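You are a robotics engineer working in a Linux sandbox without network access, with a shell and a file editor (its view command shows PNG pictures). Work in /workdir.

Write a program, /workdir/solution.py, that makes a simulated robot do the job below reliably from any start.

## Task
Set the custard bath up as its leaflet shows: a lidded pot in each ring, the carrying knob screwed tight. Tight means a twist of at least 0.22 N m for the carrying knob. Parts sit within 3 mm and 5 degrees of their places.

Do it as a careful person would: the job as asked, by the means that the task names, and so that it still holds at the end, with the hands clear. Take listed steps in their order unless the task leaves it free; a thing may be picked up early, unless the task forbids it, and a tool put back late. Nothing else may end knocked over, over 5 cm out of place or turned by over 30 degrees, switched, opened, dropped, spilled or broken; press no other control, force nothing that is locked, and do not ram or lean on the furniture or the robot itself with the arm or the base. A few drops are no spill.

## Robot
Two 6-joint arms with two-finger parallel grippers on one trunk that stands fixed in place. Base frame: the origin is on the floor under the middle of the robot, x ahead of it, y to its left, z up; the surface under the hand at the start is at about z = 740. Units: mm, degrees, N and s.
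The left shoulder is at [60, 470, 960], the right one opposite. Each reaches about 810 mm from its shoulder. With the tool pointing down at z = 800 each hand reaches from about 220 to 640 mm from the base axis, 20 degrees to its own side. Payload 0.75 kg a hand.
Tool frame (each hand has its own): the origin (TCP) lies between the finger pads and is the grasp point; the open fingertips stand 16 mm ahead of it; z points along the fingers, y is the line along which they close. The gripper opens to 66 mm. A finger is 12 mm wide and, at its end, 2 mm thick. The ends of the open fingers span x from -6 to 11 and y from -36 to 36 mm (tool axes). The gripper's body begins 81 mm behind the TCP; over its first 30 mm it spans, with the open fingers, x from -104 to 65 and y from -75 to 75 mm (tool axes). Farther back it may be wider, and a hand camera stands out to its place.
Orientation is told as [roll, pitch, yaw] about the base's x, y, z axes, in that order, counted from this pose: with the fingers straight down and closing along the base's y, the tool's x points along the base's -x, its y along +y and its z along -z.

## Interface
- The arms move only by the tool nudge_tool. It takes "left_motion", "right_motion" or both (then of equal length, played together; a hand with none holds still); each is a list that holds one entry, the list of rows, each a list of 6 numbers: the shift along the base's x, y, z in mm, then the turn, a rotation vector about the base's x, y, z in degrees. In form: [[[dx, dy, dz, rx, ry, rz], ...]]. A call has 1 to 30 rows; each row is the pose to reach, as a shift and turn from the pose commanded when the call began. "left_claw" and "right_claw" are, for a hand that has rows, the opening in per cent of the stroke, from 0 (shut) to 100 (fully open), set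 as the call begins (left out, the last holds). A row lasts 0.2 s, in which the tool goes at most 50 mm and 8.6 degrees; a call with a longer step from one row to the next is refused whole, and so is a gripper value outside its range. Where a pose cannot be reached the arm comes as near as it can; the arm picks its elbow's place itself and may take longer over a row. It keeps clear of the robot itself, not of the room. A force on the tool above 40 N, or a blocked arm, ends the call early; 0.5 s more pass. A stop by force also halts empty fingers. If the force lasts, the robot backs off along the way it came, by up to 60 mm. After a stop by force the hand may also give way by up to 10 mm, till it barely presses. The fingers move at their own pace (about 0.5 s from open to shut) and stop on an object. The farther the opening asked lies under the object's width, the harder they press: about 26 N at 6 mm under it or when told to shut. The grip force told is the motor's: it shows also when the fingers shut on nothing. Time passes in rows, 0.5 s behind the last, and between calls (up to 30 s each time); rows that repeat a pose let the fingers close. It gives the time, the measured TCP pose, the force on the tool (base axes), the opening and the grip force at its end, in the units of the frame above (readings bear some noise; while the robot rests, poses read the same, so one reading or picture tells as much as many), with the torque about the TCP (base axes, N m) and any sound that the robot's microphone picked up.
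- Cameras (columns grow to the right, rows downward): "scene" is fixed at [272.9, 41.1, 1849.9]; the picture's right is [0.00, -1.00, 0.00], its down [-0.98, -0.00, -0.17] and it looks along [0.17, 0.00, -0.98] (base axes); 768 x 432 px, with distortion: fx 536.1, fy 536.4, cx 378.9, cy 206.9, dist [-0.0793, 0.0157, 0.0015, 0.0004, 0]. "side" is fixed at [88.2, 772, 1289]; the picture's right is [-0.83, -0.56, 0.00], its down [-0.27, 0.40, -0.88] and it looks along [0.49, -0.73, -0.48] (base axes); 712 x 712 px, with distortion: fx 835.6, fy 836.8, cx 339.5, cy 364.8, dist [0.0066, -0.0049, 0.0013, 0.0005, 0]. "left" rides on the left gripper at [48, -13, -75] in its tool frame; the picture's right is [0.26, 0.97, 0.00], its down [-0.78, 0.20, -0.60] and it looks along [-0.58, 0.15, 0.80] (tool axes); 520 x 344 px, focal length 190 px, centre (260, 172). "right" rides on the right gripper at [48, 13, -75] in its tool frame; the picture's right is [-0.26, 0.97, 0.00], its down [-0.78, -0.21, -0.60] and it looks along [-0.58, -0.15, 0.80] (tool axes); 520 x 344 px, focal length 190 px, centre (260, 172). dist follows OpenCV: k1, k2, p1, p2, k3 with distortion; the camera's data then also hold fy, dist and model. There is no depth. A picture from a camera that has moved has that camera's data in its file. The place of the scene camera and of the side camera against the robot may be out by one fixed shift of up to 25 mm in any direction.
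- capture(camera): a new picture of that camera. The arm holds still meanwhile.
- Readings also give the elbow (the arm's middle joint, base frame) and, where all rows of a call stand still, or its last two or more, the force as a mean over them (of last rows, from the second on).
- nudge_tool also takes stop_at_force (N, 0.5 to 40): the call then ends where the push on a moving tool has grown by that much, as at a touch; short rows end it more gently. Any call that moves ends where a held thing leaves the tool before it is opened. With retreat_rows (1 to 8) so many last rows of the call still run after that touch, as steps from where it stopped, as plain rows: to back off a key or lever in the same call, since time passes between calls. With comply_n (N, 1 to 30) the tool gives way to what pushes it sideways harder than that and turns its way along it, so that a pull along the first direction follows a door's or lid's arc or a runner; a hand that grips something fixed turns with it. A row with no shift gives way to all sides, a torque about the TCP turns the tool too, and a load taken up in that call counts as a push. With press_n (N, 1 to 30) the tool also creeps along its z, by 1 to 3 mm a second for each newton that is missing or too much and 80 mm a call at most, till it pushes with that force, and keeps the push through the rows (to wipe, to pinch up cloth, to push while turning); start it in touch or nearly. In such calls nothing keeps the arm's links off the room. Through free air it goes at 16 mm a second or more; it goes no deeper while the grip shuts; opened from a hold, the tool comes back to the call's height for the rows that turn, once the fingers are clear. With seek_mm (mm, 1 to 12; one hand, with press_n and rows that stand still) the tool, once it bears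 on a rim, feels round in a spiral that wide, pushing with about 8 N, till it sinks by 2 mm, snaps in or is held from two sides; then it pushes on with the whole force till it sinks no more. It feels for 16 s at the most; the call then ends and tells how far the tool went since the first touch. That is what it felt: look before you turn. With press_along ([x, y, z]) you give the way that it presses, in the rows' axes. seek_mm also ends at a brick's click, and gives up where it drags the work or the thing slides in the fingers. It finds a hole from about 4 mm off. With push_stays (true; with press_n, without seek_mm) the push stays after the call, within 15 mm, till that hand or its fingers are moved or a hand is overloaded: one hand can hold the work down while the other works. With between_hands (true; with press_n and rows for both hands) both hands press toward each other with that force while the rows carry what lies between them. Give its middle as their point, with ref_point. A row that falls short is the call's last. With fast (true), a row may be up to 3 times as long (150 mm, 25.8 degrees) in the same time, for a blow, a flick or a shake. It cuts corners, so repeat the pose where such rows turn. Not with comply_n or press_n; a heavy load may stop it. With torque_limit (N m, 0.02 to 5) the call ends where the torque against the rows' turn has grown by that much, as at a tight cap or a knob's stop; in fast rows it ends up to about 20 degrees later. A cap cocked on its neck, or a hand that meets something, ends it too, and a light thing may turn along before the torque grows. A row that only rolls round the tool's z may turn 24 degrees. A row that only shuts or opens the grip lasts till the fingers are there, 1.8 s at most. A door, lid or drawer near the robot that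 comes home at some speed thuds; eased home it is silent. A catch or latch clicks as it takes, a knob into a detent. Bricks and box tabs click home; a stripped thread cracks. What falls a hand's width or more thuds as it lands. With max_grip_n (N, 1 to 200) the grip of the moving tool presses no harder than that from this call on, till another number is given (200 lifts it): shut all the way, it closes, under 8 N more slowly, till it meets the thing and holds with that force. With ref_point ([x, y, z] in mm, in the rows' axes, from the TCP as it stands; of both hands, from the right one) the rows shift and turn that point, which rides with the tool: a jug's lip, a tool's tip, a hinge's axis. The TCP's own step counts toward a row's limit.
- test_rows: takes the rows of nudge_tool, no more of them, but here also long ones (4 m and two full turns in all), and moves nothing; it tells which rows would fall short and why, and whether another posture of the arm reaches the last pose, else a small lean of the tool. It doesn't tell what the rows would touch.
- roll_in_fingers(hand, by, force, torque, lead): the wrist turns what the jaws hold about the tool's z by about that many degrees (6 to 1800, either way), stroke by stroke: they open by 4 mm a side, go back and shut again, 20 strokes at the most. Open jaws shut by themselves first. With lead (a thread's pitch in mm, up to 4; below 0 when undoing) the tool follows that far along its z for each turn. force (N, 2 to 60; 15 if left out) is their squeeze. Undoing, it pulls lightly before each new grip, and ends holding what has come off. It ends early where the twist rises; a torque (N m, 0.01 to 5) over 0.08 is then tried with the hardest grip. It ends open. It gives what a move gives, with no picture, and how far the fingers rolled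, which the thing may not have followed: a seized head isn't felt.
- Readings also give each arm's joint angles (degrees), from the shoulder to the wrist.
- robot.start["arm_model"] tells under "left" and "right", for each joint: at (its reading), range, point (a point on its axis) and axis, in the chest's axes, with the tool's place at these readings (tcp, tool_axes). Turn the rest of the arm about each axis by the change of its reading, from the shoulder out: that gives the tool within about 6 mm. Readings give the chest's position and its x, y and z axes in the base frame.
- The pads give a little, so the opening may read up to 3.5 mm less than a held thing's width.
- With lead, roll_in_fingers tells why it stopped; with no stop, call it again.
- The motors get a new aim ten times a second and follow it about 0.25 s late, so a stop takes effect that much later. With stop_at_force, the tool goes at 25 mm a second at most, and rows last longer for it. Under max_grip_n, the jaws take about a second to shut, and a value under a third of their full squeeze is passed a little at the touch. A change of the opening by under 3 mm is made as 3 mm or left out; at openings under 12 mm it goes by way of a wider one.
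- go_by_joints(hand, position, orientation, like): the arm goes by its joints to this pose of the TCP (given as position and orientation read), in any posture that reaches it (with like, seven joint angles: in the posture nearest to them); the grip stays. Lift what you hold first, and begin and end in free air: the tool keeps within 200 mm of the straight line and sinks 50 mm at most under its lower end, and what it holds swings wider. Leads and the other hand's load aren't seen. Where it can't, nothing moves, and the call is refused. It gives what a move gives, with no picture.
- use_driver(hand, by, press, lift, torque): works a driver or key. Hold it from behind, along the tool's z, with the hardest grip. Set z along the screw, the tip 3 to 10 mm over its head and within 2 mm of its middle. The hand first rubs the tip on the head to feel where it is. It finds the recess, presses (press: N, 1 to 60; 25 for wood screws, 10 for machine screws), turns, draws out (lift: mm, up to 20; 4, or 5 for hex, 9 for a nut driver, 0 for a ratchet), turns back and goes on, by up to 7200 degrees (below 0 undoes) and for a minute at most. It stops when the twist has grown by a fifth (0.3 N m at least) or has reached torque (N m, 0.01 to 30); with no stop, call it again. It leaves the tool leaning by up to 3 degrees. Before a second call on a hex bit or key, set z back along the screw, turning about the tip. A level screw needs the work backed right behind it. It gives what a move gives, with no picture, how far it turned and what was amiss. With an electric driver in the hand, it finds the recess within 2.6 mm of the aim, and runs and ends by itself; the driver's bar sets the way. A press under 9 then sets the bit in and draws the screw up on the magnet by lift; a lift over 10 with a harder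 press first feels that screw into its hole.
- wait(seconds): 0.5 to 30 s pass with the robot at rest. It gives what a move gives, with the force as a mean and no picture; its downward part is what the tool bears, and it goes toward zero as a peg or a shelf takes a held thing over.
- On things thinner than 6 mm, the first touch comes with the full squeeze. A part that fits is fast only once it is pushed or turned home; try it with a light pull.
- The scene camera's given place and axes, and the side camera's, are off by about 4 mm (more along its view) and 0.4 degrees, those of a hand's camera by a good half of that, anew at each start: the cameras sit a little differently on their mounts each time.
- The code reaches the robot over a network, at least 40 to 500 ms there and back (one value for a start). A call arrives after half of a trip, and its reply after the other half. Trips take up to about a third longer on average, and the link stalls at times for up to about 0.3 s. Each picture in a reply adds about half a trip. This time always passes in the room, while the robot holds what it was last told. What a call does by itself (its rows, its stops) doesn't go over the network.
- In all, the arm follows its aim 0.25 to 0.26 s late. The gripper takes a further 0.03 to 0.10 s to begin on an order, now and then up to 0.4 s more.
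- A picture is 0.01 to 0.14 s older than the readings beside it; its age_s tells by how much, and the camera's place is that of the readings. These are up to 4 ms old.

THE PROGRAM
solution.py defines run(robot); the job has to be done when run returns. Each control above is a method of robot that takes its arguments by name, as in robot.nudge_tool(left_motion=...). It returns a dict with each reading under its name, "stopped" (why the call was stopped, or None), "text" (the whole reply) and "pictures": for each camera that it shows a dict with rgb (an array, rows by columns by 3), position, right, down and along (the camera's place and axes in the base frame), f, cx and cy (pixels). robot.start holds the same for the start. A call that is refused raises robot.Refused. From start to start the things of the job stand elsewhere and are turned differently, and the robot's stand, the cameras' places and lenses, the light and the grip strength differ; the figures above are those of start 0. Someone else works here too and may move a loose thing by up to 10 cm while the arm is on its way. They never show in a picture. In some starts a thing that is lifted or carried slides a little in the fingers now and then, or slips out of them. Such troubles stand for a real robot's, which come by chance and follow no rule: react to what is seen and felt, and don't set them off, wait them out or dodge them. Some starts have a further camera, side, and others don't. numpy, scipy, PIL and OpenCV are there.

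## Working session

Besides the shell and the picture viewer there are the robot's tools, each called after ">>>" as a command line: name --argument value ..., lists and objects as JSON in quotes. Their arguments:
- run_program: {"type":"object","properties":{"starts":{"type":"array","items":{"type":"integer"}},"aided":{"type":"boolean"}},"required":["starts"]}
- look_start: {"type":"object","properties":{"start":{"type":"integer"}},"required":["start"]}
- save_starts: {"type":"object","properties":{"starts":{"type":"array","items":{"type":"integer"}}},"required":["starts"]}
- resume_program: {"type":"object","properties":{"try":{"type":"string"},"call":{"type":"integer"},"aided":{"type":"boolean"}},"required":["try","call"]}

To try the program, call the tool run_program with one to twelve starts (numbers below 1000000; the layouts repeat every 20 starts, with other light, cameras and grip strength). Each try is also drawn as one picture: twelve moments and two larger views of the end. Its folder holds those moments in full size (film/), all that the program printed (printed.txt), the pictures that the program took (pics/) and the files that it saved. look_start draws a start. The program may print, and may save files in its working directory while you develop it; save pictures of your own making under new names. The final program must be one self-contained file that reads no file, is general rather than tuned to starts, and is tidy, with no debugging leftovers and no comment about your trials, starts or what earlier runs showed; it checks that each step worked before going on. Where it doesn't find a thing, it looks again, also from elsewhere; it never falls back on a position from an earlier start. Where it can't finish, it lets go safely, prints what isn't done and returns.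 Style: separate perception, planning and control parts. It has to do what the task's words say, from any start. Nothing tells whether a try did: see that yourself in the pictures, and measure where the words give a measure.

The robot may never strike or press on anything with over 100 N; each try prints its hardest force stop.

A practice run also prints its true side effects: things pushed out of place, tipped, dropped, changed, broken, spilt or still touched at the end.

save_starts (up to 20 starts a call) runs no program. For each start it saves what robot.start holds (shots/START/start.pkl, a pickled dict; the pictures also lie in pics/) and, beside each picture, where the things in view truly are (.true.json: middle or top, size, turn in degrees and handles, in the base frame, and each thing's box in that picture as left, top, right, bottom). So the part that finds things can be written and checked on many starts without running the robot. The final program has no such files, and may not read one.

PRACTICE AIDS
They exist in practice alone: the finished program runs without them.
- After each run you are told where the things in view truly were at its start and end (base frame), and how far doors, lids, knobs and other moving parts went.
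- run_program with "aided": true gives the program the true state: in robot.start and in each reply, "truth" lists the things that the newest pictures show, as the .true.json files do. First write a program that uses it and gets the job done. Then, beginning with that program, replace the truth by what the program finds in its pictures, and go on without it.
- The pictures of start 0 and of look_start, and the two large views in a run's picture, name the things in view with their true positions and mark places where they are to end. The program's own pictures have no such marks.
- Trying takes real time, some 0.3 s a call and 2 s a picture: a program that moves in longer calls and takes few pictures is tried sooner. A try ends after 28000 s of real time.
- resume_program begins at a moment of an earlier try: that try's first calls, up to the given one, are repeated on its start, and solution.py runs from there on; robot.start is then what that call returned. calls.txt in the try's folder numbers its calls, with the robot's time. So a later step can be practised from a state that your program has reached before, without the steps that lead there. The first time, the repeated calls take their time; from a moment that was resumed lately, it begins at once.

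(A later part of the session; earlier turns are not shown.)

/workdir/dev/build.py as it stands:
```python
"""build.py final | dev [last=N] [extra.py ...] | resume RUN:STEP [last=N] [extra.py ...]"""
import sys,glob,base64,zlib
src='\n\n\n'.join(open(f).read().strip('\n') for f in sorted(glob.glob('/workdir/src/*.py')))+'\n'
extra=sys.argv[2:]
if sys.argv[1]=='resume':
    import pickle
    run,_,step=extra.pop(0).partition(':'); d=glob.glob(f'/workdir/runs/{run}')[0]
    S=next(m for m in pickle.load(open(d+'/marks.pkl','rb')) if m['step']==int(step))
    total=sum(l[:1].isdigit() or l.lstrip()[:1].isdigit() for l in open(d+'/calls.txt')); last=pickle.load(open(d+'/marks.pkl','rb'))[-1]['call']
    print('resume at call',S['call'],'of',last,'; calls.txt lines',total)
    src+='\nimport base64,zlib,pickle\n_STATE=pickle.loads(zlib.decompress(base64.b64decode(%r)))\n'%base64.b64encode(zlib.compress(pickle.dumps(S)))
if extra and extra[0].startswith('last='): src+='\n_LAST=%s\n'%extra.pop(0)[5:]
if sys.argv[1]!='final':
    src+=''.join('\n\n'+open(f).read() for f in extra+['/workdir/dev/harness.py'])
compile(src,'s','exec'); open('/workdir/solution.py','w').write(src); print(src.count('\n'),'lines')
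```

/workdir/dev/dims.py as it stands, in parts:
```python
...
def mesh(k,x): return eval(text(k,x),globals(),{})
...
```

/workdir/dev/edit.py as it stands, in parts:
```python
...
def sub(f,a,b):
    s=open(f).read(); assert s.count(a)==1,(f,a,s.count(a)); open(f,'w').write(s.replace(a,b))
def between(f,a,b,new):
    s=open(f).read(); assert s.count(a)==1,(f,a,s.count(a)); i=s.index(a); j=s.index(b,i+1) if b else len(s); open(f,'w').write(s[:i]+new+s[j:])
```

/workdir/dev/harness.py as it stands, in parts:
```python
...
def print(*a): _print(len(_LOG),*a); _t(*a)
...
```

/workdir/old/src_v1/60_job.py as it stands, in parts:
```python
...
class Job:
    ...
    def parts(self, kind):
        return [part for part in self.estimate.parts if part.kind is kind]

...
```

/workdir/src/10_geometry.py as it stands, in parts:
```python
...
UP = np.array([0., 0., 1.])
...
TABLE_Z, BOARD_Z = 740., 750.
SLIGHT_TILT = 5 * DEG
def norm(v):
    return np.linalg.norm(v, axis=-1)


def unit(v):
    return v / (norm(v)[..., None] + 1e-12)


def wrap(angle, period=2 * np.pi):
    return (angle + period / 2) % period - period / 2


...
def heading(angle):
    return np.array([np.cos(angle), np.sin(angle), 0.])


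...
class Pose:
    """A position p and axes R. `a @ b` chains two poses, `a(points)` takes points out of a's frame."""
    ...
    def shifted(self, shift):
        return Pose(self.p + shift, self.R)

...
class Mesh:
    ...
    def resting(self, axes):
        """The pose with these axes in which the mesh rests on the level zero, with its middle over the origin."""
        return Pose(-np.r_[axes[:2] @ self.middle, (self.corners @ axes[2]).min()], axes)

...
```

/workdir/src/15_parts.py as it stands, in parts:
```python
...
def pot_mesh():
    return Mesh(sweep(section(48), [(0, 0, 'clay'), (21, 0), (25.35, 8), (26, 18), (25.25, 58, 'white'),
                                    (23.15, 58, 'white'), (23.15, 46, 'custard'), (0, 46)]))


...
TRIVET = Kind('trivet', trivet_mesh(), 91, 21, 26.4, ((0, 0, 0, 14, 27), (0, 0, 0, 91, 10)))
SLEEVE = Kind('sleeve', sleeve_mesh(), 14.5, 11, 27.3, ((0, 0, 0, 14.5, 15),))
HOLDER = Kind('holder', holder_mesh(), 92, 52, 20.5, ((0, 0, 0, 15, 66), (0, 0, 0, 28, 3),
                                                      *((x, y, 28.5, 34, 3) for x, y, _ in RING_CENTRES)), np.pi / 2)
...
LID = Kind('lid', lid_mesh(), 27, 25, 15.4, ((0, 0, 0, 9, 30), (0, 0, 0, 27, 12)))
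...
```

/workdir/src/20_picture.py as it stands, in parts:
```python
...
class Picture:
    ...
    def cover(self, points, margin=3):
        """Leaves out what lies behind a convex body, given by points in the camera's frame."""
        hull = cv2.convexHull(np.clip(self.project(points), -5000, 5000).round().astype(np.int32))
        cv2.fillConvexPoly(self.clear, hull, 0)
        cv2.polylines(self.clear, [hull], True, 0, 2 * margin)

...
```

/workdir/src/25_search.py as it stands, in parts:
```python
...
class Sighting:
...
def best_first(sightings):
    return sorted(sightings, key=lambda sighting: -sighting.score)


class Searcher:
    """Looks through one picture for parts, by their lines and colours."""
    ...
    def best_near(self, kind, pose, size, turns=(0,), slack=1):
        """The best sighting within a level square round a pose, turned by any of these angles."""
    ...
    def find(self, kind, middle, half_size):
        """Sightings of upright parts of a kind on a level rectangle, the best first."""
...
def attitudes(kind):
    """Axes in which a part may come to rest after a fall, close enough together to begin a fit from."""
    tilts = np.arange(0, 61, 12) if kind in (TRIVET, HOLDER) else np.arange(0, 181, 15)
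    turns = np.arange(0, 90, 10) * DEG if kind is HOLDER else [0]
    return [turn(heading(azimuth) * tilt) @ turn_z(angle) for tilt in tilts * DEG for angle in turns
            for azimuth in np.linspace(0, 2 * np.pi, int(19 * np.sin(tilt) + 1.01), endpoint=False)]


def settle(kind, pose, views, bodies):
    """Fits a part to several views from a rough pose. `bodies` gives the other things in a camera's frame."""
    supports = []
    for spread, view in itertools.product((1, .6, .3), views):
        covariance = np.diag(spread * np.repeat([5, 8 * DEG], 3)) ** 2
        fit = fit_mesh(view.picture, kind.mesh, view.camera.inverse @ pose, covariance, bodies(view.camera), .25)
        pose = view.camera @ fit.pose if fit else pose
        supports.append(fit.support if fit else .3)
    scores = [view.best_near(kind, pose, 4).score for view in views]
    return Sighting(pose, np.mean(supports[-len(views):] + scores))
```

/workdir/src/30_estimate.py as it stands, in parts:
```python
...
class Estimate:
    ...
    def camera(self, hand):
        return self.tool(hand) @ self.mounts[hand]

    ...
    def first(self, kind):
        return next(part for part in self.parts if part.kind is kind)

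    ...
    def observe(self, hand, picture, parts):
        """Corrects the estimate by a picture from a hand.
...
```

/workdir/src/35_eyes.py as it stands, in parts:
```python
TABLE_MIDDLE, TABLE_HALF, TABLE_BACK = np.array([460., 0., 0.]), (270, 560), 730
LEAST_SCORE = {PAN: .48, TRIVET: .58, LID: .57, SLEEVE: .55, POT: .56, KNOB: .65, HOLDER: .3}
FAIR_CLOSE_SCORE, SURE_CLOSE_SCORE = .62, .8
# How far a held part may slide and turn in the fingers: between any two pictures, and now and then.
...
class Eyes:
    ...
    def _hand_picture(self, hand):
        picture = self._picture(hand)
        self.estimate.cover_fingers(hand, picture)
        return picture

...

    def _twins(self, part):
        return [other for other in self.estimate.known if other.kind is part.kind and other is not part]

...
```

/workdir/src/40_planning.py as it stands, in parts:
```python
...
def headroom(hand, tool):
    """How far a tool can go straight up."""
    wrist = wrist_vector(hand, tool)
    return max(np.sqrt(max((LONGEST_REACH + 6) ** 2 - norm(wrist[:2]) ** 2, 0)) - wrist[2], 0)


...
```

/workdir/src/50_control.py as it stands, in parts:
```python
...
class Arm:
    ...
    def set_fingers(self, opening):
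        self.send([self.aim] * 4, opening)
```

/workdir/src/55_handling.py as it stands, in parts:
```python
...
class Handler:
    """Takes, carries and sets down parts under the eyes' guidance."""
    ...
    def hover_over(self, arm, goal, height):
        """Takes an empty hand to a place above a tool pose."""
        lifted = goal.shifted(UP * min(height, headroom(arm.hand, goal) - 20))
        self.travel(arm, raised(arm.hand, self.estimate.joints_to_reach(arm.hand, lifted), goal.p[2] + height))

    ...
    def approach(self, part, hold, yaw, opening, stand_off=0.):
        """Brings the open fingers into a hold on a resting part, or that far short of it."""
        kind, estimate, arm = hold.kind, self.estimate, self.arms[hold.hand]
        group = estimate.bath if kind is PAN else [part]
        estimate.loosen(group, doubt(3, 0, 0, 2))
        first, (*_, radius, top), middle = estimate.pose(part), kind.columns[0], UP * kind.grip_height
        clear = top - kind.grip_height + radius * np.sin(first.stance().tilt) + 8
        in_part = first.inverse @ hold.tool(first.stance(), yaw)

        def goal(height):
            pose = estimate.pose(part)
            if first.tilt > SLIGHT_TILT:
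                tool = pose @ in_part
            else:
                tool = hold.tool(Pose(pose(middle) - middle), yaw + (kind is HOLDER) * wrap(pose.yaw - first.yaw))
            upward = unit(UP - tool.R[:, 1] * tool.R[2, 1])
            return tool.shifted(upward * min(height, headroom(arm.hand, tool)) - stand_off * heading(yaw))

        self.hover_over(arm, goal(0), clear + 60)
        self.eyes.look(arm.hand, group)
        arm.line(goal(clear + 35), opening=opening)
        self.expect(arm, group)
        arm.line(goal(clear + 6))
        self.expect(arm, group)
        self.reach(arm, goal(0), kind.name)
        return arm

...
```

```bash
cd /workdir/dev; python - <<'E'
from edit import *
sub('15_parts.py',"[(0, 0, 'clay'), (21, 0), (25.35, 8)","[(0, 0, 'clay'), (21, 0, 'clay'), (25.35, 8)")
sub('35_eyes.py',"FAIR_CLOSE_SCORE, SURE_CLOSE_SCORE = .62, .8","FAIR_CLOSE_SCORE, SURE_CLOSE_SCORE = .57, .7")
sub('35_eyes.py',"LEAST_SCORE = {","BETWEEN_HANDS = (270, 480)      # half the size of what the scene camera sees between the resting hands\nLEAST_SCORE = {")
between('35_eyes.py',"    def _twins(self",None,'''    def _lookalikes(self, part):
        """The other parts that might be taken for this one: its twins, and the small parts that lie about."""
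        return [other for other in self.estimate.known if other is not part
                and (other.kind is part.kind or (other.kind.radius < 50 and not other.fitted))]

    def leads(self, part):
        """Places that are worth a close look for a fallen part, as the picture from above suggests them."""
        kind, middle = part.kind, TABLE_MIDDLE + UP * BOARD_Z
        others = [self.estimate.pose(other).p for other in self._lookalikes(part)]
        places = [sighting.pose(kind.mesh.middle) for sighting in self.overview.find(kind, middle, TABLE_HALF)
                  if sighting.score > .9 * LEAST_SCORE[kind] and sighting.pose.p[0] < TABLE_BACK
                  and all(norm(sighting.pose.p - other) > 28 for other in others)][:1]
        if part in self.last_shown:
            novelties = list(self.overview.novelties(self.last_shown[part], kind, middle, BETWEEN_HANDS)[:2])
            places = places + novelties if kind in (TRIVET, HOLDER) else novelties + places
            places.append(np.r_[self.estimate.pose(part).p[:2], BOARD_Z])
        return places

    def close_view(self, hand, part):
        """A hand's view without the part's lookalikes."""
        estimate, picture = self.estimate, self._hand_picture(hand)
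        found = estimate.observe(hand, picture, [other for other in estimate.known if other is not part])
        for other in self._lookalikes(part):
            corners = (estimate.camera(hand).inverse @ estimate.pose(other))(other.kind.mesh.corners)
            if found.get(other, True) and corners[:, 2].min() > 20:
                picture.cover(corners, 1)
        return Searcher(picture, estimate.camera(hand), on_bare_wood=False)

    def make_out(self, part, views, lead, levels):
        """The likeliest way in which a fallen part lies on one of these levels, by close views of a lead."""
        kind, ray = part.kind, lead - self.overview.camera.p

        def on_the_ray(pose):
            return pose.shifted((lead + ray * (pose(kind.mesh.middle)[2] - lead[2]) / ray[2]) * (1, 1, 0))

        poses = [on_the_ray(kind.mesh.resting(axes).shifted(UP * z)) for axes in attitudes(kind) for z in levels]
        rough = [best_first([view.best_near(kind, pose, 30 + kind.radius / 2, slack=3) for pose in poses])[:9]
                 for view in views]
        bodies = partial(self.estimate.bodies, but=[part])
        return best_first([settle(kind, sighting.pose, views, bodies) for sighting in sum(rough, [])])[0]
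''')
sub('25_search.py',"    tilts = np.arange(0, 61, 12) if kind in (TRIVET, HOLDER) else np.arange(0, 181, 15)\n","    tilts = np.arange(0, 61, 12) if kind in (TRIVET, HOLDER) else np.arange(0, 91 if kind is SLEEVE else 181, 15)\n")
sub('25_search.py',"""after a fall, close enough together to begin a fit from.\"\"\"""","""after a fall, close enough together to begin a fit from.

    The sleeve is the same either way up.
    \"\"\"""")
sub('25_search.py',"    return Sighting(pose, np.mean(supports[-len(views):] + scores))","    above_table = pose(kind.mesh.corners)[:, 2].min() > TABLE_Z - 9\n    return Sighting(pose, above_table * np.mean(supports[-len(views):] + scores))")
between('55_handling.py',"        def goal(height):","        self.hover_over(",'''        def goal(height):
            pose = estimate.pose(part)
            if first.tilt > SLIGHT_TILT:
                tool = pose @ in_part
                away = unit(UP / 2 - tool.R[:, 1] * tool.R[2, 1] / 2 - tool.R[:, 2])
            else:
                tool = hold.tool(Pose(pose(middle) - middle), yaw + (kind is HOLDER) * wrap(pose.yaw - first.yaw))
                away = UP
            return tool.shifted(away * min(height, headroom(arm.hand, tool)) - stand_off * heading(yaw))

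''')
E
cat > x_drop.py <<'E'
# practice fixture: lets go of some parts on their way, so that the recovery code gets exercised
_bring=Handler.bring; _DONE=set(); _RS=[]
def _b(self,arm,part,seat):
    if not _RS: _RS.append(np.random.RandomState(int(abs(self.estimate.pose(part).p[0])*1000)))
    rs,k=_RS[0],part.kind
    if k.name in _DONE or rs.rand()>{'pot':.35,'lid':.5}.get(k.name,.4): return _bring(self,arm,part,seat)
    if k is not LID or rs.rand()<.5: _DONE.add(k.name)
    through=arm.through; share=rs.uniform(.1,1)
    def cut(path,**o):
        del arm.through
        through(path[:int(len(path)*share)+1]); p=self.estimate.pose(part).p
        arm.set_fingers(min(k.grip_width+12,66)); arm.set_fingers(0)
        print('FIXTURE let go',k.name,round(share,2),p.round(),'from pan',(p-self.estimate.pose(self.estimate.parts[0]).p).round()); return 'left'
    arm.through=cut
    try: return _bring(self,arm,part,seat)
    finally: arm.__dict__.pop('through',None)
Handler.bring=_b
E
python mo.py 021_start1:450,468 021_start6:441; cd ..; python dev/build.py dev dev/x_drop.py
```

```text
021_start1 450 pot [ 427. -218.  775.] tilt 90 az 150 0.66 0.68 0.65 0.72 0.57
021_start1 468 pot [436. 291. 772.] tilt 169 az 9 0.53 0.74 0.61 0.41 0.38
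021_start6 441 pot [435. 180. 776.] tilt 173 az -59 0.55 0.69 0.62 0.41 0.46
2331 lines
```

>>> run_program --starts '[7,8,9,10,15,16,17,18]' --aided true

```text
start 7: the program ran to its end; ended at 492 s after 212 calls; force stops 0; side effects: none; picture: runs/022_start7/film.png
truly, at the start (base frame, mm): water bath pan middle [543.0, -24.0, 802.0], turned -86.0 degrees; perforated steel trivet middle [592.0, 331.0, 764.0], turned -95.0 degrees; spacer sleeve middle [616.0, 183.0, 757.0], turned -95.0 degrees; four-ring pot holder middle [608.0, -398.0, 783.0], turned -87.0 degrees; custard pot middle [529.0, -248.0, 779.0], turned -87.0 degrees; pot lid middle [508.0, 194.0, 765.0], turned -95.0 degrees; custard pot middle [444.0, -253.0, 779.0], turned -87.0 degrees; pot lid middle [434.0, 205.0, 765.0], turned -95.0 degrees; custard pot middle [449.0, -338.0, 779.0], turned -87.0 degrees; pot lid middle [442.0, 290.0, 765.0], turned -95.0 degrees; custard pot middle [454.0, -422.0, 779.0], turned -87.0 degrees; pot lid middle [450.0, 375.0, 765.0], turned -95.0 degrees; carrying knob middle [629.0, -247.0, 764.0], turned -87.0 degrees; pot board middle [550.0, -347.0, 745.0], turned -87.0 degrees; checked napkin middle [475.0, -644.0, 758.0], its own corners [[512.0, -611.0, 741.0], [571.0, -702.0, 741.0], [487.0, -741.0, 741.0], [345.0, -535.0, 741.0]], 28% lying open
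truly, at the end (base frame, mm): water bath pan middle [353.0, -53.0, 802.0], turned -91.0 degrees; perforated steel trivet middle [352.0, -53.0, 759.0], turned -95.0 degrees; spacer sleeve middle [353.0, -53.0, 780.0], turned -125.0 degrees; four-ring pot holder middle [352.0, -52.0, 820.0], turned -91.0 degrees; custard pot middle [529.0, -248.0, 779.0], turned -87.0 degrees; pot lid middle [508.0, 194.0, 765.0], turned -95.0 degrees; custard pot middle [444.0, -253.0, 779.0], turned -87.0 degrees; pot lid middle [434.0, 205.0, 765.0], turned -95.0 degrees; custard pot middle [449.0, -338.0, 779.0], turned -87.0 degrees; pot lid middle [442.0, 290.0, 765.0], turned -95.0 degrees; custard pot middle [454.0, -422.0, 779.0], turned -87.0 degrees; pot lid middle [450.0, 375.0, 765.0], turned -95.0 degrees; carrying knob middle [407.0, -105.0, 770.0], turned -5.0 degrees; checked napkin middle [475.0, -644.0, 758.0], its own corners [[512.0, -611.0, 741.0], [571.0, -702.0, 741.0], [487.0, -741.0, 741.0], [345.0, -535.0, 741.0]], 28% lying open; pot board middle [550.0, -347.0, 745.0], turned -87.0 degrees; trivet board middle [546.0, 295.0, 745.0], turned -95.0 degrees
194 FIXTURE let go knob 0.72 [ 406. -111.  837.] from pan [ 59. -57.  97.]
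194 the knob slipped out of the fingers; trying again
205   made out knob [ 401. -106.  769.] tilt 57 score 0.78 true [407.0, -105.0, 770.0] 58
205 no hand can take the knob where it is; trying again
209 no hand can take the knob where it is; trying again
210 no hand can take the knob where it is; trying again
211 no hand can take the knob where it is; trying again
212 Giving up: no hand can take the knob where it is. Not done: start the knob on its thread; screw the knob tight; set pot 1 in its ring; set pot 2 in its ring; set pot 3 in its ring; set pot 4 in its ring; put the lid on pot 1; put the lid on pot 2; put the lid on pot 3; put the lid on pot 4; look the bath over; slide the pan back to where it stood; take the hands clear.
212 pics 63 clock 487 real s 561 cpu 26

start 8: the program ran to its end; ended at 1206 s after 594 calls; force stops 0; side effects: none; picture: runs/022_start8/film.png
truly, at the start (base frame, mm): water bath pan middle [477.0, -10.0, 802.0], turned -94.0 degrees; perforated steel trivet middle [586.0, 349.0, 764.0], turned -88.0 degrees; spacer sleeve middle [628.0, 205.0, 757.0], turned -88.0 degrees; four-ring pot holder middle [600.0, -369.0, 783.0], turned -86.0 degrees; custard pot middle [519.0, -219.0, 779.0], turned -86.0 degrees; pot lid middle [521.0, 201.0, 765.0], turned -88.0 degrees; custard pot middle [435.0, -225.0, 779.0], turned -86.0 degrees; pot lid middle [445.0, 203.0, 765.0], turned -88.0 degrees; custard pot middle [441.0, -310.0, 779.0], turned -86.0 degrees; pot lid middle [442.0, 288.0, 765.0], turned -88.0 degrees; custard pot middle [446.0, -394.0, 779.0], turned -86.0 degrees; pot lid middle [439.0, 373.0, 765.0], turned -88.0 degrees; carrying knob middle [620.0, -217.0, 764.0], turned -86.0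 degrees; pot board middle [541.0, -318.0, 745.0], turned -86.0 degrees
truly, at the end (base frame, mm): water bath pan middle [472.0, -5.0, 802.0], turned -97.0 degrees; perforated steel trivet middle [472.0, -5.0, 759.0], turned -137.0 degrees; spacer sleeve middle [472.0, -5.0, 780.0], turned -83.0 degrees; four-ring pot holder middle [472.0, -5.0, 820.0], turned -97.0 degrees; custard pot middle [436.0, 40.0, 783.0], turned -152.0 degrees; pot lid middle [437.0, 40.0, 821.0], turned -115.0 degrees; custard pot middle [518.0, 32.0, 783.0], turned 88.0 degrees; pot lid middle [518.0, 33.0, 821.0], turned 165.0 degrees; custard pot middle [508.0, -50.0, 783.0], turned -13.0 degrees; pot lid middle [508.0, -49.0, 821.0], turned -106.0 degrees; custard pot middle [427.0, -42.0, 783.0], turned -53.0 degrees; pot lid middle [426.0, -41.0, 821.0], turned 84.0 degrees; carrying knob middle [472.0, -5.0, 868.0], turned 52.0 degrees; checked napkin middle [475.0, -644.0, 758.0], its own corners [[512.0, -611.0, 741.0], [571.0, -702.0, 741.0], [487.0, -741.0, 741.0], [345.0, -535.0, 741.0]], 28% lying open; pot board middle [541.0, -318.0, 745.0], turned -86.0 degrees; trivet board middle [545.0, 307.0, 745.0], turned -88.0 degrees
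129 the holder is not where it should be; trying again
147 FIXTURE let go holder 0.5 [ 463. -196.  822.] from pan [ 115. -139.   82.]
150 the holder is not where it should be; trying again
270    ! ['stopped in row 11 (right hand): the torque grew by the amount asked; the commanded pose is now the measured one']
276   twist 0.511
487 FIXTURE let go lid 0.17 [290.  72. 794.] from pan [-57. 134.  54.]
487 the lid slipped out of the fingers; trying again
498   made out lid [288.  71. 757.] tilt 0 score 0.97 true [289.0, 74.0, 755.0] 0
548   sunk False lid off [ 2.3 -1.1  5.5] tilt 0.9
594 pics 168 clock 1206 real s 1532 cpu 56

start 9: the program ran to its end; ended at 1622 s after 904 calls; force stops 0; side effects: none; picture: runs/022_start9/film.png
truly, at the start (base frame, mm): water bath pan middle [554.0, -25.0, 802.0], turned -91.0 degrees; perforated steel trivet middle [598.0, 330.0, 764.0], turned -90.0 degrees; spacer sleeve middle [635.0, 185.0, 757.0], turned -90.0 degrees; four-ring pot holder middle [624.0, -385.0, 783.0], turned -90.0 degrees; custard pot middle [556.0, -229.0, 779.0], turned -90.0 degrees; pot lid middle [527.0, 185.0, 765.0], turned -90.0 degrees; custard pot middle [471.0, -228.0, 779.0], turned -90.0 degrees; pot lid middle [452.0, 190.0, 765.0], turned -90.0 degrees; custard pot middle [470.0, -313.0, 779.0], turned -90.0 degrees; pot lid middle [452.0, 275.0, 765.0], turned -90.0 degrees; custard pot middle [469.0, -398.0, 779.0], turned -90.0 degrees; pot lid middle [452.0, 360.0, 765.0], turned -90.0 degrees; carrying knob middle [656.0, -235.0, 764.0], turned -90.0 degrees; pot board middle [570.0, -329.0, 745.0], turned -90.0 degrees; trivet board middle [555.0, 290.0, 745.0], turned -90.0 degrees
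truly, at the end (base frame, mm): water bath pan middle [543.0, -26.0, 802.0], turned -92.0 degrees; perforated steel trivet middle [543.0, -25.0, 759.0], turned -143.0 degrees; spacer sleeve middle [544.0, -26.0, 780.0], turned -85.0 degrees; four-ring pot holder middle [543.0, -25.0, 820.0], turned -93.0 degrees; custard pot middle [505.0, 16.0, 783.0], turned 136.0 degrees; pot lid middle [506.0, 16.0, 821.0], turned -103.0 degrees; custard pot middle [586.0, 13.0, 783.0], turned 79.0 degrees; pot lid middle [587.0, 13.0, 821.0], turned -167.0 degrees; custard pot middle [583.0, -70.0, 783.0], turned -10.0 degrees; pot lid middle [582.0, -70.0, 821.0], turned -36.0 degrees; custard pot middle [499.0, -65.0, 783.0], turned -50.0 degrees; pot lid middle [498.0, -64.0, 821.0], turned 87.0 degrees; carrying knob middle [543.0, -26.0, 868.0], turned 78.0 degrees; checked napkin middle [475.0, -644.0, 758.0], its own corners [[512.0, -611.0, 741.0], [571.0, -702.0, 741.0], [487.0, -741.0, 741.0], [345.0, -535.0, 741.0]], 28% lying open; pot board middle [570.0, -329.0, 745.0], turned -90.0 degrees; trivet board middle [555.0, 290.0, 745.0], turned -90.0 degrees
102 FIXTURE let go sleeve 0.34 [519.  90. 763.] from pan [175. 143.  23.]
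102 the sleeve slipped out of the fingers; trying again
114   made out sleeve [515.  74. 748.] tilt 1 score 0.90 true [513.0, 73.0, 747.0] 0
219 FIXTURE let go knob 0.64 [ 276. -116.  840.] from pan [-66. -63. 100.]
219 the knob slipped out of the fingers; trying again
231   made out knob [ 239. -168.  756.] tilt 163 score 0.72 true [235.0, -169.0, 754.0] 180
240    ! ["right hand out of reach, approached as far as the arm can: row 5 (row 5: the arm would meet the robot's body; short by 9.0 mm and 1.0 degrees)"]
240 it found no way there; nothing moved; trying again
274   made out knob [ 370. -281.  759.] tilt 90 score 0.82 true [368.0, -281.0, 759.0] 90
308   made out knob [ 358. -344.  755.] tilt 1 score 0.91 true [356.0, -345.0, 754.0] 0
390    ! ['stopped in row 10 (right hand): the torque grew by the amount asked; the commanded pose is now the measured one']
400   twist 0.434
453 FIXTURE let go pot 0.52 [ 292. -139.  821.] from pan [-48. -80.  80.]
453 the pot slipped out of the fingers; trying again
465   made out pot [ 234. -225.  764.] tilt 85 score 0.79 true [233.0, -225.0, 765.0] 87
499   made out pot [274. 162. 768.] tilt 179 score 0.79
533   made out pot [360. 211. 765.] tilt 89 score 0.81 true [358.0, 212.0, 765.0] 88
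654 FIXTURE let go lid 0.71 [413.   1. 826.] from pan [72. 60. 86.]
654 the lid slipped out of the fingers; trying again
666   made out lid [443. 168. 750.] tilt 152 score 0.39 true [527.0, 185.0, 765.0] 0
673   made out lid [577.  69. 756.] tilt 0 score 0.97 true [576.0, 68.0, 755.0] 0
713 FIXTURE let go lid 0.25 [430. 185. 768.] from pan [ 89. 244.  28.]
713 the lid slipped out of the fingers; trying again
724   made out lid [544. 169. 768.] tilt 115 score 0.35 true [427.0, 187.0, 765.0] 0
731   made out lid [429. 187. 765.] tilt 0 score 0.94 true [427.0, 187.0, 765.0] 0
769    ! ['stopped in row 9 (left hand): the held thing left the tool; the commanded pose is now the measured one']
770 the lid slipped out of the fingers; trying again
780   made out lid [399. 231. 763.] tilt 100 score 0.57 true [393.0, 233.0, 757.0] 5
788   made out lid [395. 233. 757.] tilt 5 score 0.94 true [393.0, 233.0, 757.0] 5
903 pics 251 clock 1622 real s 2062 cpu 101

start 10: the program ran to its end; ended at 1375 s after 771 calls; force stops 0; side effects: none; picture: runs/022_start10/film.png
truly, at the start (base frame, mm): water bath pan middle [568.0, -16.0, 802.0], turned -86.0 degrees; perforated steel trivet middle [591.0, 352.0, 764.0], turned -93.0 degrees; spacer sleeve middle [621.0, 205.0, 757.0], turned -93.0 degrees; four-ring pot holder middle [600.0, -394.0, 783.0], turned -90.0 degrees; custard pot middle [532.0, -239.0, 779.0], turned -90.0 degrees; pot lid middle [514.0, 210.0, 765.0], turned -93.0 degrees; custard pot middle [447.0, -238.0, 779.0], turned -90.0 degrees; pot lid middle [439.0, 218.0, 765.0], turned -93.0 degrees; custard pot middle [446.0, -323.0, 779.0], turned -90.0 degrees; pot lid middle [443.0, 303.0, 765.0], turned -93.0 degrees; custard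 pot middle [445.0, -408.0, 779.0], turned -90.0 degrees; pot lid middle [447.0, 388.0, 765.0], turned -93.0 degrees; carrying knob middle [632.0, -245.0, 764.0], turned -90.0 degrees; trivet board middle [546.0, 314.0, 745.0], turned -93.0 degrees; pot board middle [546.0, -339.0, 745.0], turned -90.0 degrees; bath leaflet middle [819.0, 170.0, 873.0], turned -89.0 degrees
truly, at the end (base frame, mm): water bath pan middle [568.0, -16.0, 802.0], turned -87.0 degrees; perforated steel trivet middle [568.0, -15.0, 759.0], turned 169.0 degrees; spacer sleeve middle [568.0, -16.0, 780.0], turned -85.0 degrees; four-ring pot holder middle [568.0, -16.0, 820.0], turned -87.0 degrees; custard pot middle [524.0, 24.0, 783.0], turned 2.0 degrees; pot lid middle [524.0, 23.0, 821.0], turned -119.0 degrees; custard pot middle [608.0, 26.0, 783.0], turned 92.0 degrees; pot lid middle [607.0, 27.0, 821.0], turned -136.0 degrees; custard pot middle [611.0, -56.0, 783.0], turned 5.0 degrees; pot lid middle [611.0, -56.0, 821.0], turned -50.0 degrees; custard pot middle [529.0, -58.0, 783.0], turned -47.0 degrees; pot lid middle [528.0, -59.0, 821.0], turned 80.0 degrees; carrying knob middle [568.0, -16.0, 868.0], turned 117.0 degrees; checked napkin middle [475.0, -644.0, 758.0], its own corners [[512.0, -611.0, 741.0], [571.0, -702.0, 741.0], [487.0, -741.0, 741.0], [345.0, -535.0, 741.0]], 28% lying open; pot board middle [546.0, -339.0, 745.0], turned -90.0 degrees; trivet board middle [546.0, 314.0, 745.0], turned -93.0 degrees
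110   sunk False sleeve off [-0.2 -1.3 74. ] tilt 0.7
118   sunk False sleeve off [-0.1 -1.5 74.6] tilt 0.8
151 the holder is not where it should be; trying again
177 FIXTURE let go holder 0.67 [ 427. -158.  867.] from pan [  75. -104.  127.]
177 the holder slipped out of the fingers; trying again
186   made out holder [ 412. -143.  819.] tilt 17 score 0.87 true [408.0, -144.0, 818.0] 17
212   sunk False holder off [0.8 1.1 4.8] tilt 0.7
330    ! ['stopped in row 9 (right hand): the torque grew by the amount asked; the commanded pose is now the measured one']
345   twist 0.44
395 FIXTURE let go pot 0.35 [ 383. -153.  803.] from pan [ 36. -94.  63.]
395 the pot slipped out of the fingers; trying again
406   made out pot [539. -67. 767.] tilt 89 score 0.68 true [536.0, -69.0, 766.0] 89
414   made out pot [ 536. -293.  775.] tilt 64 score 0.23 true [446.0, -323.0, 779.0] 0
422   made out pot [ 344. -174.  816.] tilt 80 score 0.38 true [386.0, -21.0, 783.0] 0
439    ! ['the right forearm leant on something, up to 5 N']
457   made out pot [274. 131. 770.] tilt 0 score 0.80 true [271.0, 132.0, 769.0] 0
471    ! ["left hand out of reach, approached as far as the arm can: row 8 (row 8: the arm would meet the robot's body; short by 19.0 mm and 0.0 degrees)"]
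473    ! ["left hand out of reach, approached as far as the arm can: row 3 (row 3: the arm would meet the robot's body; short by 3.0 mm and 0.0 degrees)"]
475    ! ["left hand out of reach, approached as far as the arm can: row 3 (row 3: the arm would meet the robot's body; short by 10.0 mm and 0.0 degrees)"]
476 the left arm was stopped as it carried the pot; trying again
596 FIXTURE let go lid 0.11 [447. 205. 767.] from pan [100. 264.  27.]
596 the lid slipped out of the fingers; trying again
607   made out lid [445. 205. 766.] tilt 0 score 0.94 true [443.0, 203.0, 765.0] 0
771 pics 220 clock 1375 real s 1822 cpu 95

start 15: the program ran to its end; ended at 1407 s after 621 calls; force stops 0; side effects: none; picture: runs/022_start15/film.png
truly, at the start (base frame, mm): water bath pan middle [499.0, -16.0, 802.0], turned -84.0 degrees; perforated steel trivet middle [594.0, 342.0, 764.0], turned -95.0 degrees; spacer sleeve middle [617.0, 194.0, 757.0], turned -95.0 degrees; four-ring pot holder middle [617.0, -391.0, 783.0], turned -86.0 degrees; custard pot middle [537.0, -241.0, 779.0], turned -86.0 degrees; pot lid middle [510.0, 204.0, 765.0], turned -95.0 degrees; custard pot middle [452.0, -247.0, 779.0], turned -86.0 degrees; pot lid middle [435.0, 216.0, 765.0], turned -95.0 degrees; custard pot middle [457.0, -332.0, 779.0], turned -86.0 degrees; pot lid middle [443.0, 301.0, 765.0], turned -95.0 degrees; custard pot middle [463.0, -417.0, 779.0], turned -86.0 degrees; pot lid middle [451.0, 386.0, 765.0], turned -95.0 degrees; carrying knob middle [637.0, -240.0, 764.0], turned -86.0 degrees; pot board middle [558.0, -340.0, 745.0], turned -86.0 degrees
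truly, at the end (base frame, mm): water bath pan middle [512.0, -15.0, 802.0], turned -81.0 degrees; perforated steel trivet middle [513.0, -15.0, 759.0], turned -178.0 degrees; spacer sleeve middle [512.0, -15.0, 780.0], turned -21.0 degrees; four-ring pot holder middle [512.0, -15.0, 820.0], turned 9.0 degrees; custard pot middle [464.0, 18.0, 783.0], turned -139.0 degrees; pot lid middle [463.0, 19.0, 821.0], turned -97.0 degrees; custard pot middle [545.0, 31.0, 783.0], turned -155.0 degrees; pot lid middle [546.0, 31.0, 821.0], turned 172.0 degrees; custard pot middle [559.0, -50.0, 783.0], turned 1.0 degrees; pot lid middle [560.0, -50.0, 821.0], turned -47.0 degrees; custard pot middle [477.0, -62.0, 783.0], turned -40.0 degrees; pot lid middle [476.0, -62.0, 821.0], turned 82.0 degrees; carrying knob middle [512.0, -15.0, 868.0], turned -160.0 degrees; checked napkin middle [475.0, -644.0, 758.0], its own corners [[512.0, -611.0, 741.0], [571.0, -702.0, 741.0], [487.0, -741.0, 741.0], [345.0, -535.0, 741.0]], 28% lying open; pot board middle [558.0, -340.0, 745.0], turned -86.0 degrees; trivet board middle [547.0, 306.0, 745.0], turned -95.0 degrees
53 the trivet is not where it should be; trying again
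106 FIXTURE let go sleeve 0.56 [434.  26. 807.] from pan [93. 79. 67.]
106 the sleeve slipped out of the fingers; trying again
119   made out sleeve [424.  32. 748.] tilt 1 score 0.84 true [426.0, 36.0, 747.0] 0
309    ! ['stopped in row 10 (right hand): the torque grew by the amount asked; the commanded pose is now the measured one']
315   twist 0.422
336 FIXTURE let go pot 0.42 [ 463. -134.  796.] from pan [124. -76.  56.]
336 the pot slipped out of the fingers; trying again
348   made out pot [ 462. -135.  768.] tilt 0 score 0.90 true [466.0, -131.0, 769.0] 0
621 pics 177 clock 1406 real s 1785 cpu 56

start 16: the program ran to its end; ended at 1141 s after 648 calls; force stops 0; side effects: none; picture: runs/022_start16/film.png
truly, at the start (base frame, mm): water bath pan middle [556.0, -14.0, 802.0], turned -84.0 degrees; perforated steel trivet middle [590.0, 342.0, 764.0], turned -92.0 degrees; spacer sleeve middle [621.0, 195.0, 757.0], turned -92.0 degrees; four-ring pot holder middle [609.0, -394.0, 783.0], turned -95.0 degrees; custard pot middle [554.0, -233.0, 779.0], turned -95.0 degrees; pot lid middle [513.0, 199.0, 765.0], turned -92.0 degrees; custard pot middle [470.0, -225.0, 779.0], turned -95.0 degrees; pot lid middle [439.0, 208.0, 765.0], turned -92.0 degrees; custard pot middle [462.0, -310.0, 779.0], turned -95.0 degrees; pot lid middle [442.0, 292.0, 765.0], turned -92.0 degrees; custard pot middle [454.0, -395.0, 779.0], turned -95.0 degrees; pot lid middle [445.0, 377.0, 765.0], turned -92.0 degrees; carrying knob middle [653.0, -248.0, 764.0], turned -95.0 degrees; trivet board middle [545.0, 303.0, 745.0], turned -92.0 degrees; pot board middle [560.0, -334.0, 745.0], turned -95.0 degrees; bath leaflet middle [819.0, 167.0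, 873.0], turned -94.0 degrees
truly, at the end (base frame, mm): water bath pan middle [555.0, -17.0, 802.0], turned -88.0 degrees; perforated steel trivet middle [556.0, -17.0, 759.0], turned -31.0 degrees; spacer sleeve middle [555.0, -17.0, 780.0], turned -124.0 degrees; four-ring pot holder middle [556.0, -18.0, 820.0], turned 1.0 degrees; custard pot middle [513.0, 22.0, 783.0], turned -163.0 degrees; pot lid middle [514.0, 21.0, 821.0], turned -120.0 degrees; custard pot middle [595.0, 25.0, 783.0], turned -102.0 degrees; pot lid middle [594.0, 26.0, 821.0], turned -110.0 degrees; custard pot middle [596.0, -58.0, 783.0], turned -13.0 degrees; pot lid middle [596.0, -57.0, 821.0], turned -39.0 degrees; custard pot middle [515.0, -60.0, 783.0], turned -53.0 degrees; pot lid middle [514.0, -60.0, 821.0], turned 131.0 degrees; carrying knob middle [555.0, -17.0, 868.0], turned -28.0 degrees; checked napkin middle [475.0, -644.0, 758.0], its own corners [[512.0, -611.0, 741.0], [571.0, -702.0, 741.0], [487.0, -741.0, 741.0], [345.0, -535.0, 741.0]], 28% lying open; pot board middle [560.0, -334.0, 745.0], turned -95.0 degrees; trivet board middle [545.0, 303.0, 745.0], turned -92.0 degrees
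68 FIXTURE let go trivet 0.47 [459. 136. 794.] from pan [114. 189.  54.]
68 the trivet slipped out of the fingers; trying again
77   made out trivet [457. 131. 774.] tilt 13 score 0.93 true [455.0, 130.0, 774.0] 13
89 the trivet cannot be seated as it is held; trying again
141 the sleeve is not where it should be; trying again
192 FIXTURE let go holder 0.41 [ 499. -258.  821.] from pan [ 152. -204.   81.]
201   sunk False holder off [-0.1  1.8 47.2] tilt 0.6
328    ! ['stopped in row 11 (right hand): the torque grew by the amount asked; the commanded pose is now the measured one']
333   twist 0.459
418 FIXTURE let go pot 0.91 [ 380. -104.  807.] from pan [ 39. -43.  67.]
418 the pot slipped out of the fingers; trying again
430   made out pot [ 380. -103.  783.] tilt 1 score 0.89 true [381.0, -103.0, 783.0] 0
474 FIXTURE let go lid 0.77 [384.  -6. 832.] from pan [43. 56. 92.]
474 the lid slipped out of the fingers; trying again
486   made out lid [383. -16. 826.] tilt 20 score 0.87 true [383.0, -16.0, 825.0] 21
648 pics 186 clock 1141 real s 1478 cpu 63

start 17: the program ran to its end; ended at 1299 s after 745 calls; force stops 0; side effects: none; picture: runs/022_start17/film.png
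truly, at the start (base frame, mm): water bath pan middle [524.0, -18.0, 802.0], turned -83.0 degrees; perforated steel trivet middle [572.0, 352.0, 764.0], turned -86.0 degrees; spacer sleeve middle [618.0, 210.0, 757.0], turned -86.0 degrees; four-ring pot holder middle [603.0, -382.0, 783.0], turned -92.0 degrees; custard pot middle [539.0, -224.0, 779.0], turned -92.0 degrees; pot lid middle [510.0, 203.0, 765.0], turned -86.0 degrees; custard pot middle [454.0, -221.0, 779.0], turned -92.0 degrees; pot lid middle [435.0, 203.0, 765.0], turned -86.0 degrees; custard pot middle [450.0, -306.0, 779.0], turned -92.0 degrees; pot lid middle [429.0, 288.0, 765.0], turned -86.0 degrees; custard pot middle [447.0, -391.0, 779.0], turned -92.0 degrees; pot lid middle [424.0, 373.0, 765.0], turned -86.0 degrees; carrying knob middle [638.0, -233.0, 764.0], turned -92.0 degrees; pot board middle [550.0, -325.0, 745.0], turned -92.0 degrees; trivet board middle [531.0, 309.0, 745.0], turned -86.0 degrees
truly, at the end (base frame, mm): water bath pan middle [515.0, -18.0, 802.0], turned -90.0 degrees; perforated steel trivet middle [514.0, -17.0, 759.0], turned -140.0 degrees; spacer sleeve middle [515.0, -18.0, 780.0], turned -54.0 degrees; four-ring pot holder middle [515.0, -18.0, 820.0], turned 0.0 degrees; custard pot middle [473.0, 24.0, 783.0], turned -160.0 degrees; pot lid middle [555.0, -59.0, 821.0], turned -17.0 degrees; custard pot middle [557.0, 23.0, 783.0], turned 157.0 degrees; pot lid middle [557.0, 22.0, 821.0], turned -175.0 degrees; custard pot middle [555.0, -59.0, 783.0], turned -1.0 degrees; pot lid middle [474.0, 22.0, 821.0], turned -115.0 degrees; custard pot middle [474.0, -59.0, 783.0], turned -51.0 degrees; pot lid middle [473.0, -58.0, 821.0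], turned 95.0 degrees; carrying knob middle [515.0, -18.0, 868.0], turned 114.0 degrees; checked napkin middle [475.0, -644.0, 758.0], its own corners [[512.0, -611.0, 741.0], [571.0, -702.0, 741.0], [487.0, -741.0, 741.0], [345.0, -535.0, 741.0]], 28% lying open; trivet board middle [531.0, 309.0, 745.0], turned -86.0 degrees; pot board middle [550.0, -325.0, 745.0], turned -92.0 degrees
69 FIXTURE let go trivet 0.75 [301.  74. 848.] from pan [-45. 130. 108.]
69 the trivet slipped out of the fingers; trying again
80   made out trivet [298.  72. 781.] tilt 19 score 0.90 true [298.0, 75.0, 781.0] 19
130 FIXTURE let go sleeve 0.51 [399. 150. 795.] from pan [ 52. 205.  55.]
130 the sleeve slipped out of the fingers; trying again
142   made out sleeve [392. 109. 749.] tilt 0 score 0.90
312    ! ['stopped in row 10 (right hand): the torque grew by the amount asked; the commanded pose is now the measured one']
321   twist 0.445
343 FIXTURE let go pot 0.6 [450. -75. 801.] from pan [106. -14.  61.]
343 the pot slipped out of the fingers; trying again
356   made out pot [ 531. -119.  766.] tilt 89 score 0.75 true [531.0, -118.0, 766.0] 89
367 there is no way to carry the pot; trying again
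385 something stops the fingers at the pot; trying again
423   made out pot [ 541. -140.  772.] tilt 60 score 0.33 true [538.0, -225.0, 779.0] 0
434   made out pot [281. 126. 770.] tilt 0 score 0.87 true [281.0, 129.0, 769.0] 0
599 FIXTURE let go lid 0.78 [300.  19. 826.] from pan [-45.  80.  86.]
599 the lid slipped out of the fingers; trying again
610   made out lid [378. 332. 762.] tilt 22 score 0.98 true [377.0, 335.0, 762.0] 22
745 pics 207 clock 1299 real s 1648 cpu 76

start 18: the program ran to its end; ended at 987 s after 448 calls; force stops 0; side effects: none; picture: runs/022_start18/film.png
truly, at the start (base frame, mm): water bath pan middle [507.0, -14.0, 802.0], turned -86.0 degrees; perforated steel trivet middle [602.0, 354.0, 764.0], turned -98.0 degrees; spacer sleeve middle [619.0, 205.0, 757.0], turned -98.0 degrees; four-ring pot holder middle [612.0, -376.0, 783.0], turned -88.0 degrees; custard pot middle [536.0, -224.0, 779.0], turned -88.0 degrees; pot lid middle [512.0, 220.0, 765.0], turned -98.0 degrees; custard pot middle [451.0, -228.0, 779.0], turned -88.0 degrees; pot lid middle [438.0, 235.0, 765.0], turned -98.0 degrees; custard pot middle [454.0, -313.0, 779.0], turned -88.0 degrees; pot lid middle [450.0, 319.0, 765.0], turned -98.0 degrees; custard pot middle [458.0, -398.0, 779.0], turned -88.0 degrees; pot lid middle [462.0, 403.0, 765.0], turned -98.0 degrees; carrying knob middle [636.0, -225.0, 764.0], turned -88.0 degrees; pot board middle [555.0, -323.0, 745.0], turned -88.0 degrees; trivet board middle [554.0, 320.0, 745.0], turned -98.0 degrees
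truly, at the end (base frame, mm): water bath pan middle [346.0, -57.0, 802.0], turned -87.0 degrees; perforated steel trivet middle [346.0, -57.0, 759.0], turned -147.0 degrees; spacer sleeve middle [346.0, -58.0, 780.0], turned -128.0 degrees; four-ring pot holder middle [346.0, -58.0, 820.0], turned 3.0 degrees; custard pot middle [536.0, -224.0, 779.0], turned -88.0 degrees; pot lid middle [512.0, 220.0, 765.0], turned -98.0 degrees; custard pot middle [451.0, -228.0, 779.0], turned -88.0 degrees; pot lid middle [438.0, 235.0, 765.0], turned -98.0 degrees; custard pot middle [454.0, -313.0, 779.0], turned -88.0 degrees; pot lid middle [450.0, 319.0, 765.0], turned -98.0 degrees; custard pot middle [458.0, -398.0, 779.0], turned -88.0 degrees; pot lid middle [462.0, 403.0, 765.0], turned -98.0 degrees; carrying knob middle [346.0, -57.0, 875.0], turned -3.0 degrees; checked napkin middle [475.0, -644.0, 758.0], its own corners [[512.0, -611.0, 741.0], [571.0, -702.0, 741.0], [487.0, -741.0, 741.0], [345.0, -535.0, 741.0]], 28% lying open; pot board middle [555.0, -323.0, 745.0], turned -88.0 degrees; trivet board middle [554.0, 320.0, 745.0], turned -98.0 degrees
136 FIXTURE let go holder 0.14 [ 603. -365.  803.] from pan [ 259. -308.   63.]
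136 the holder slipped out of the fingers; trying again
148   made out holder [ 602. -364.  782.] tilt 0 score 0.88 true [603.0, -368.0, 783.0] 0
215 FIXTURE let go knob 0.99 [344. -57. 880.] from pan [  1.  -0. 140.]
215 the knob slipped out of the fingers; trying again
228   made out knob [351. -38. 852.] tilt 8 score 0.53 true [346.0, -57.0, 875.0] 0
240   made out knob [346. -32. 849.] tilt 21 score 0.48 true [346.0, -57.0, 875.0] 0
260 the knob is nowhere to be seen; trying again
271   made out knob [345. -57. 810.] tilt 89 score 0.52 true [346.0, -57.0, 875.0] 0
282   made out knob [356. -32. 841.] tilt 13 score 0.48 true [346.0, -57.0, 875.0] 0
302 the knob is nowhere to be seen; trying again
314   made out knob [349. -37. 851.] tilt 12 score 0.54 true [346.0, -57.0, 875.0] 0
322   made out knob [ 213. -485.  757.] tilt 88 score 0.16 true [346.0, -57.0, 875.0] 0
333   made out knob [344. -31. 848.] tilt 15 score 0.49 true [346.0, -57.0, 875.0] 0
353 the knob is nowhere to be seen; trying again
364   made out knob [347. -34. 850.] tilt 7 score 0.49 true [346.0, -57.0, 875.0] 0
376   made out knob [337. -36. 763.] tilt 34 score 0.49 true [346.0, -57.0, 875.0] 0
396 the knob is nowhere to be seen; trying again
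408   made out knob [322. -49. 783.] tilt 7 score 0.49 true [346.0, -57.0, 875.0] 0
416   made out knob [ 213. -495.  763.] tilt 71 score 0.15 true [346.0, -57.0, 875.0] 0
427   made out knob [355. -31. 840.] tilt 28 score 0.48 true [346.0, -57.0, 875.0] 0
447 Giving up: the knob is nowhere to be seen. Not done: start the knob on its thread; screw the knob tight; set pot 1 in its ring; set pot 2 in its ring; set pot 3 in its ring; set pot 4 in its ring; put the lid on pot 1; put the lid on pot 2; put the lid on pot 3; put the lid on pot 4; look the bath over; slide the pan back to where it stood; take the hands clear.
448 pics 131 clock 987 real s 1019 cpu 100
```

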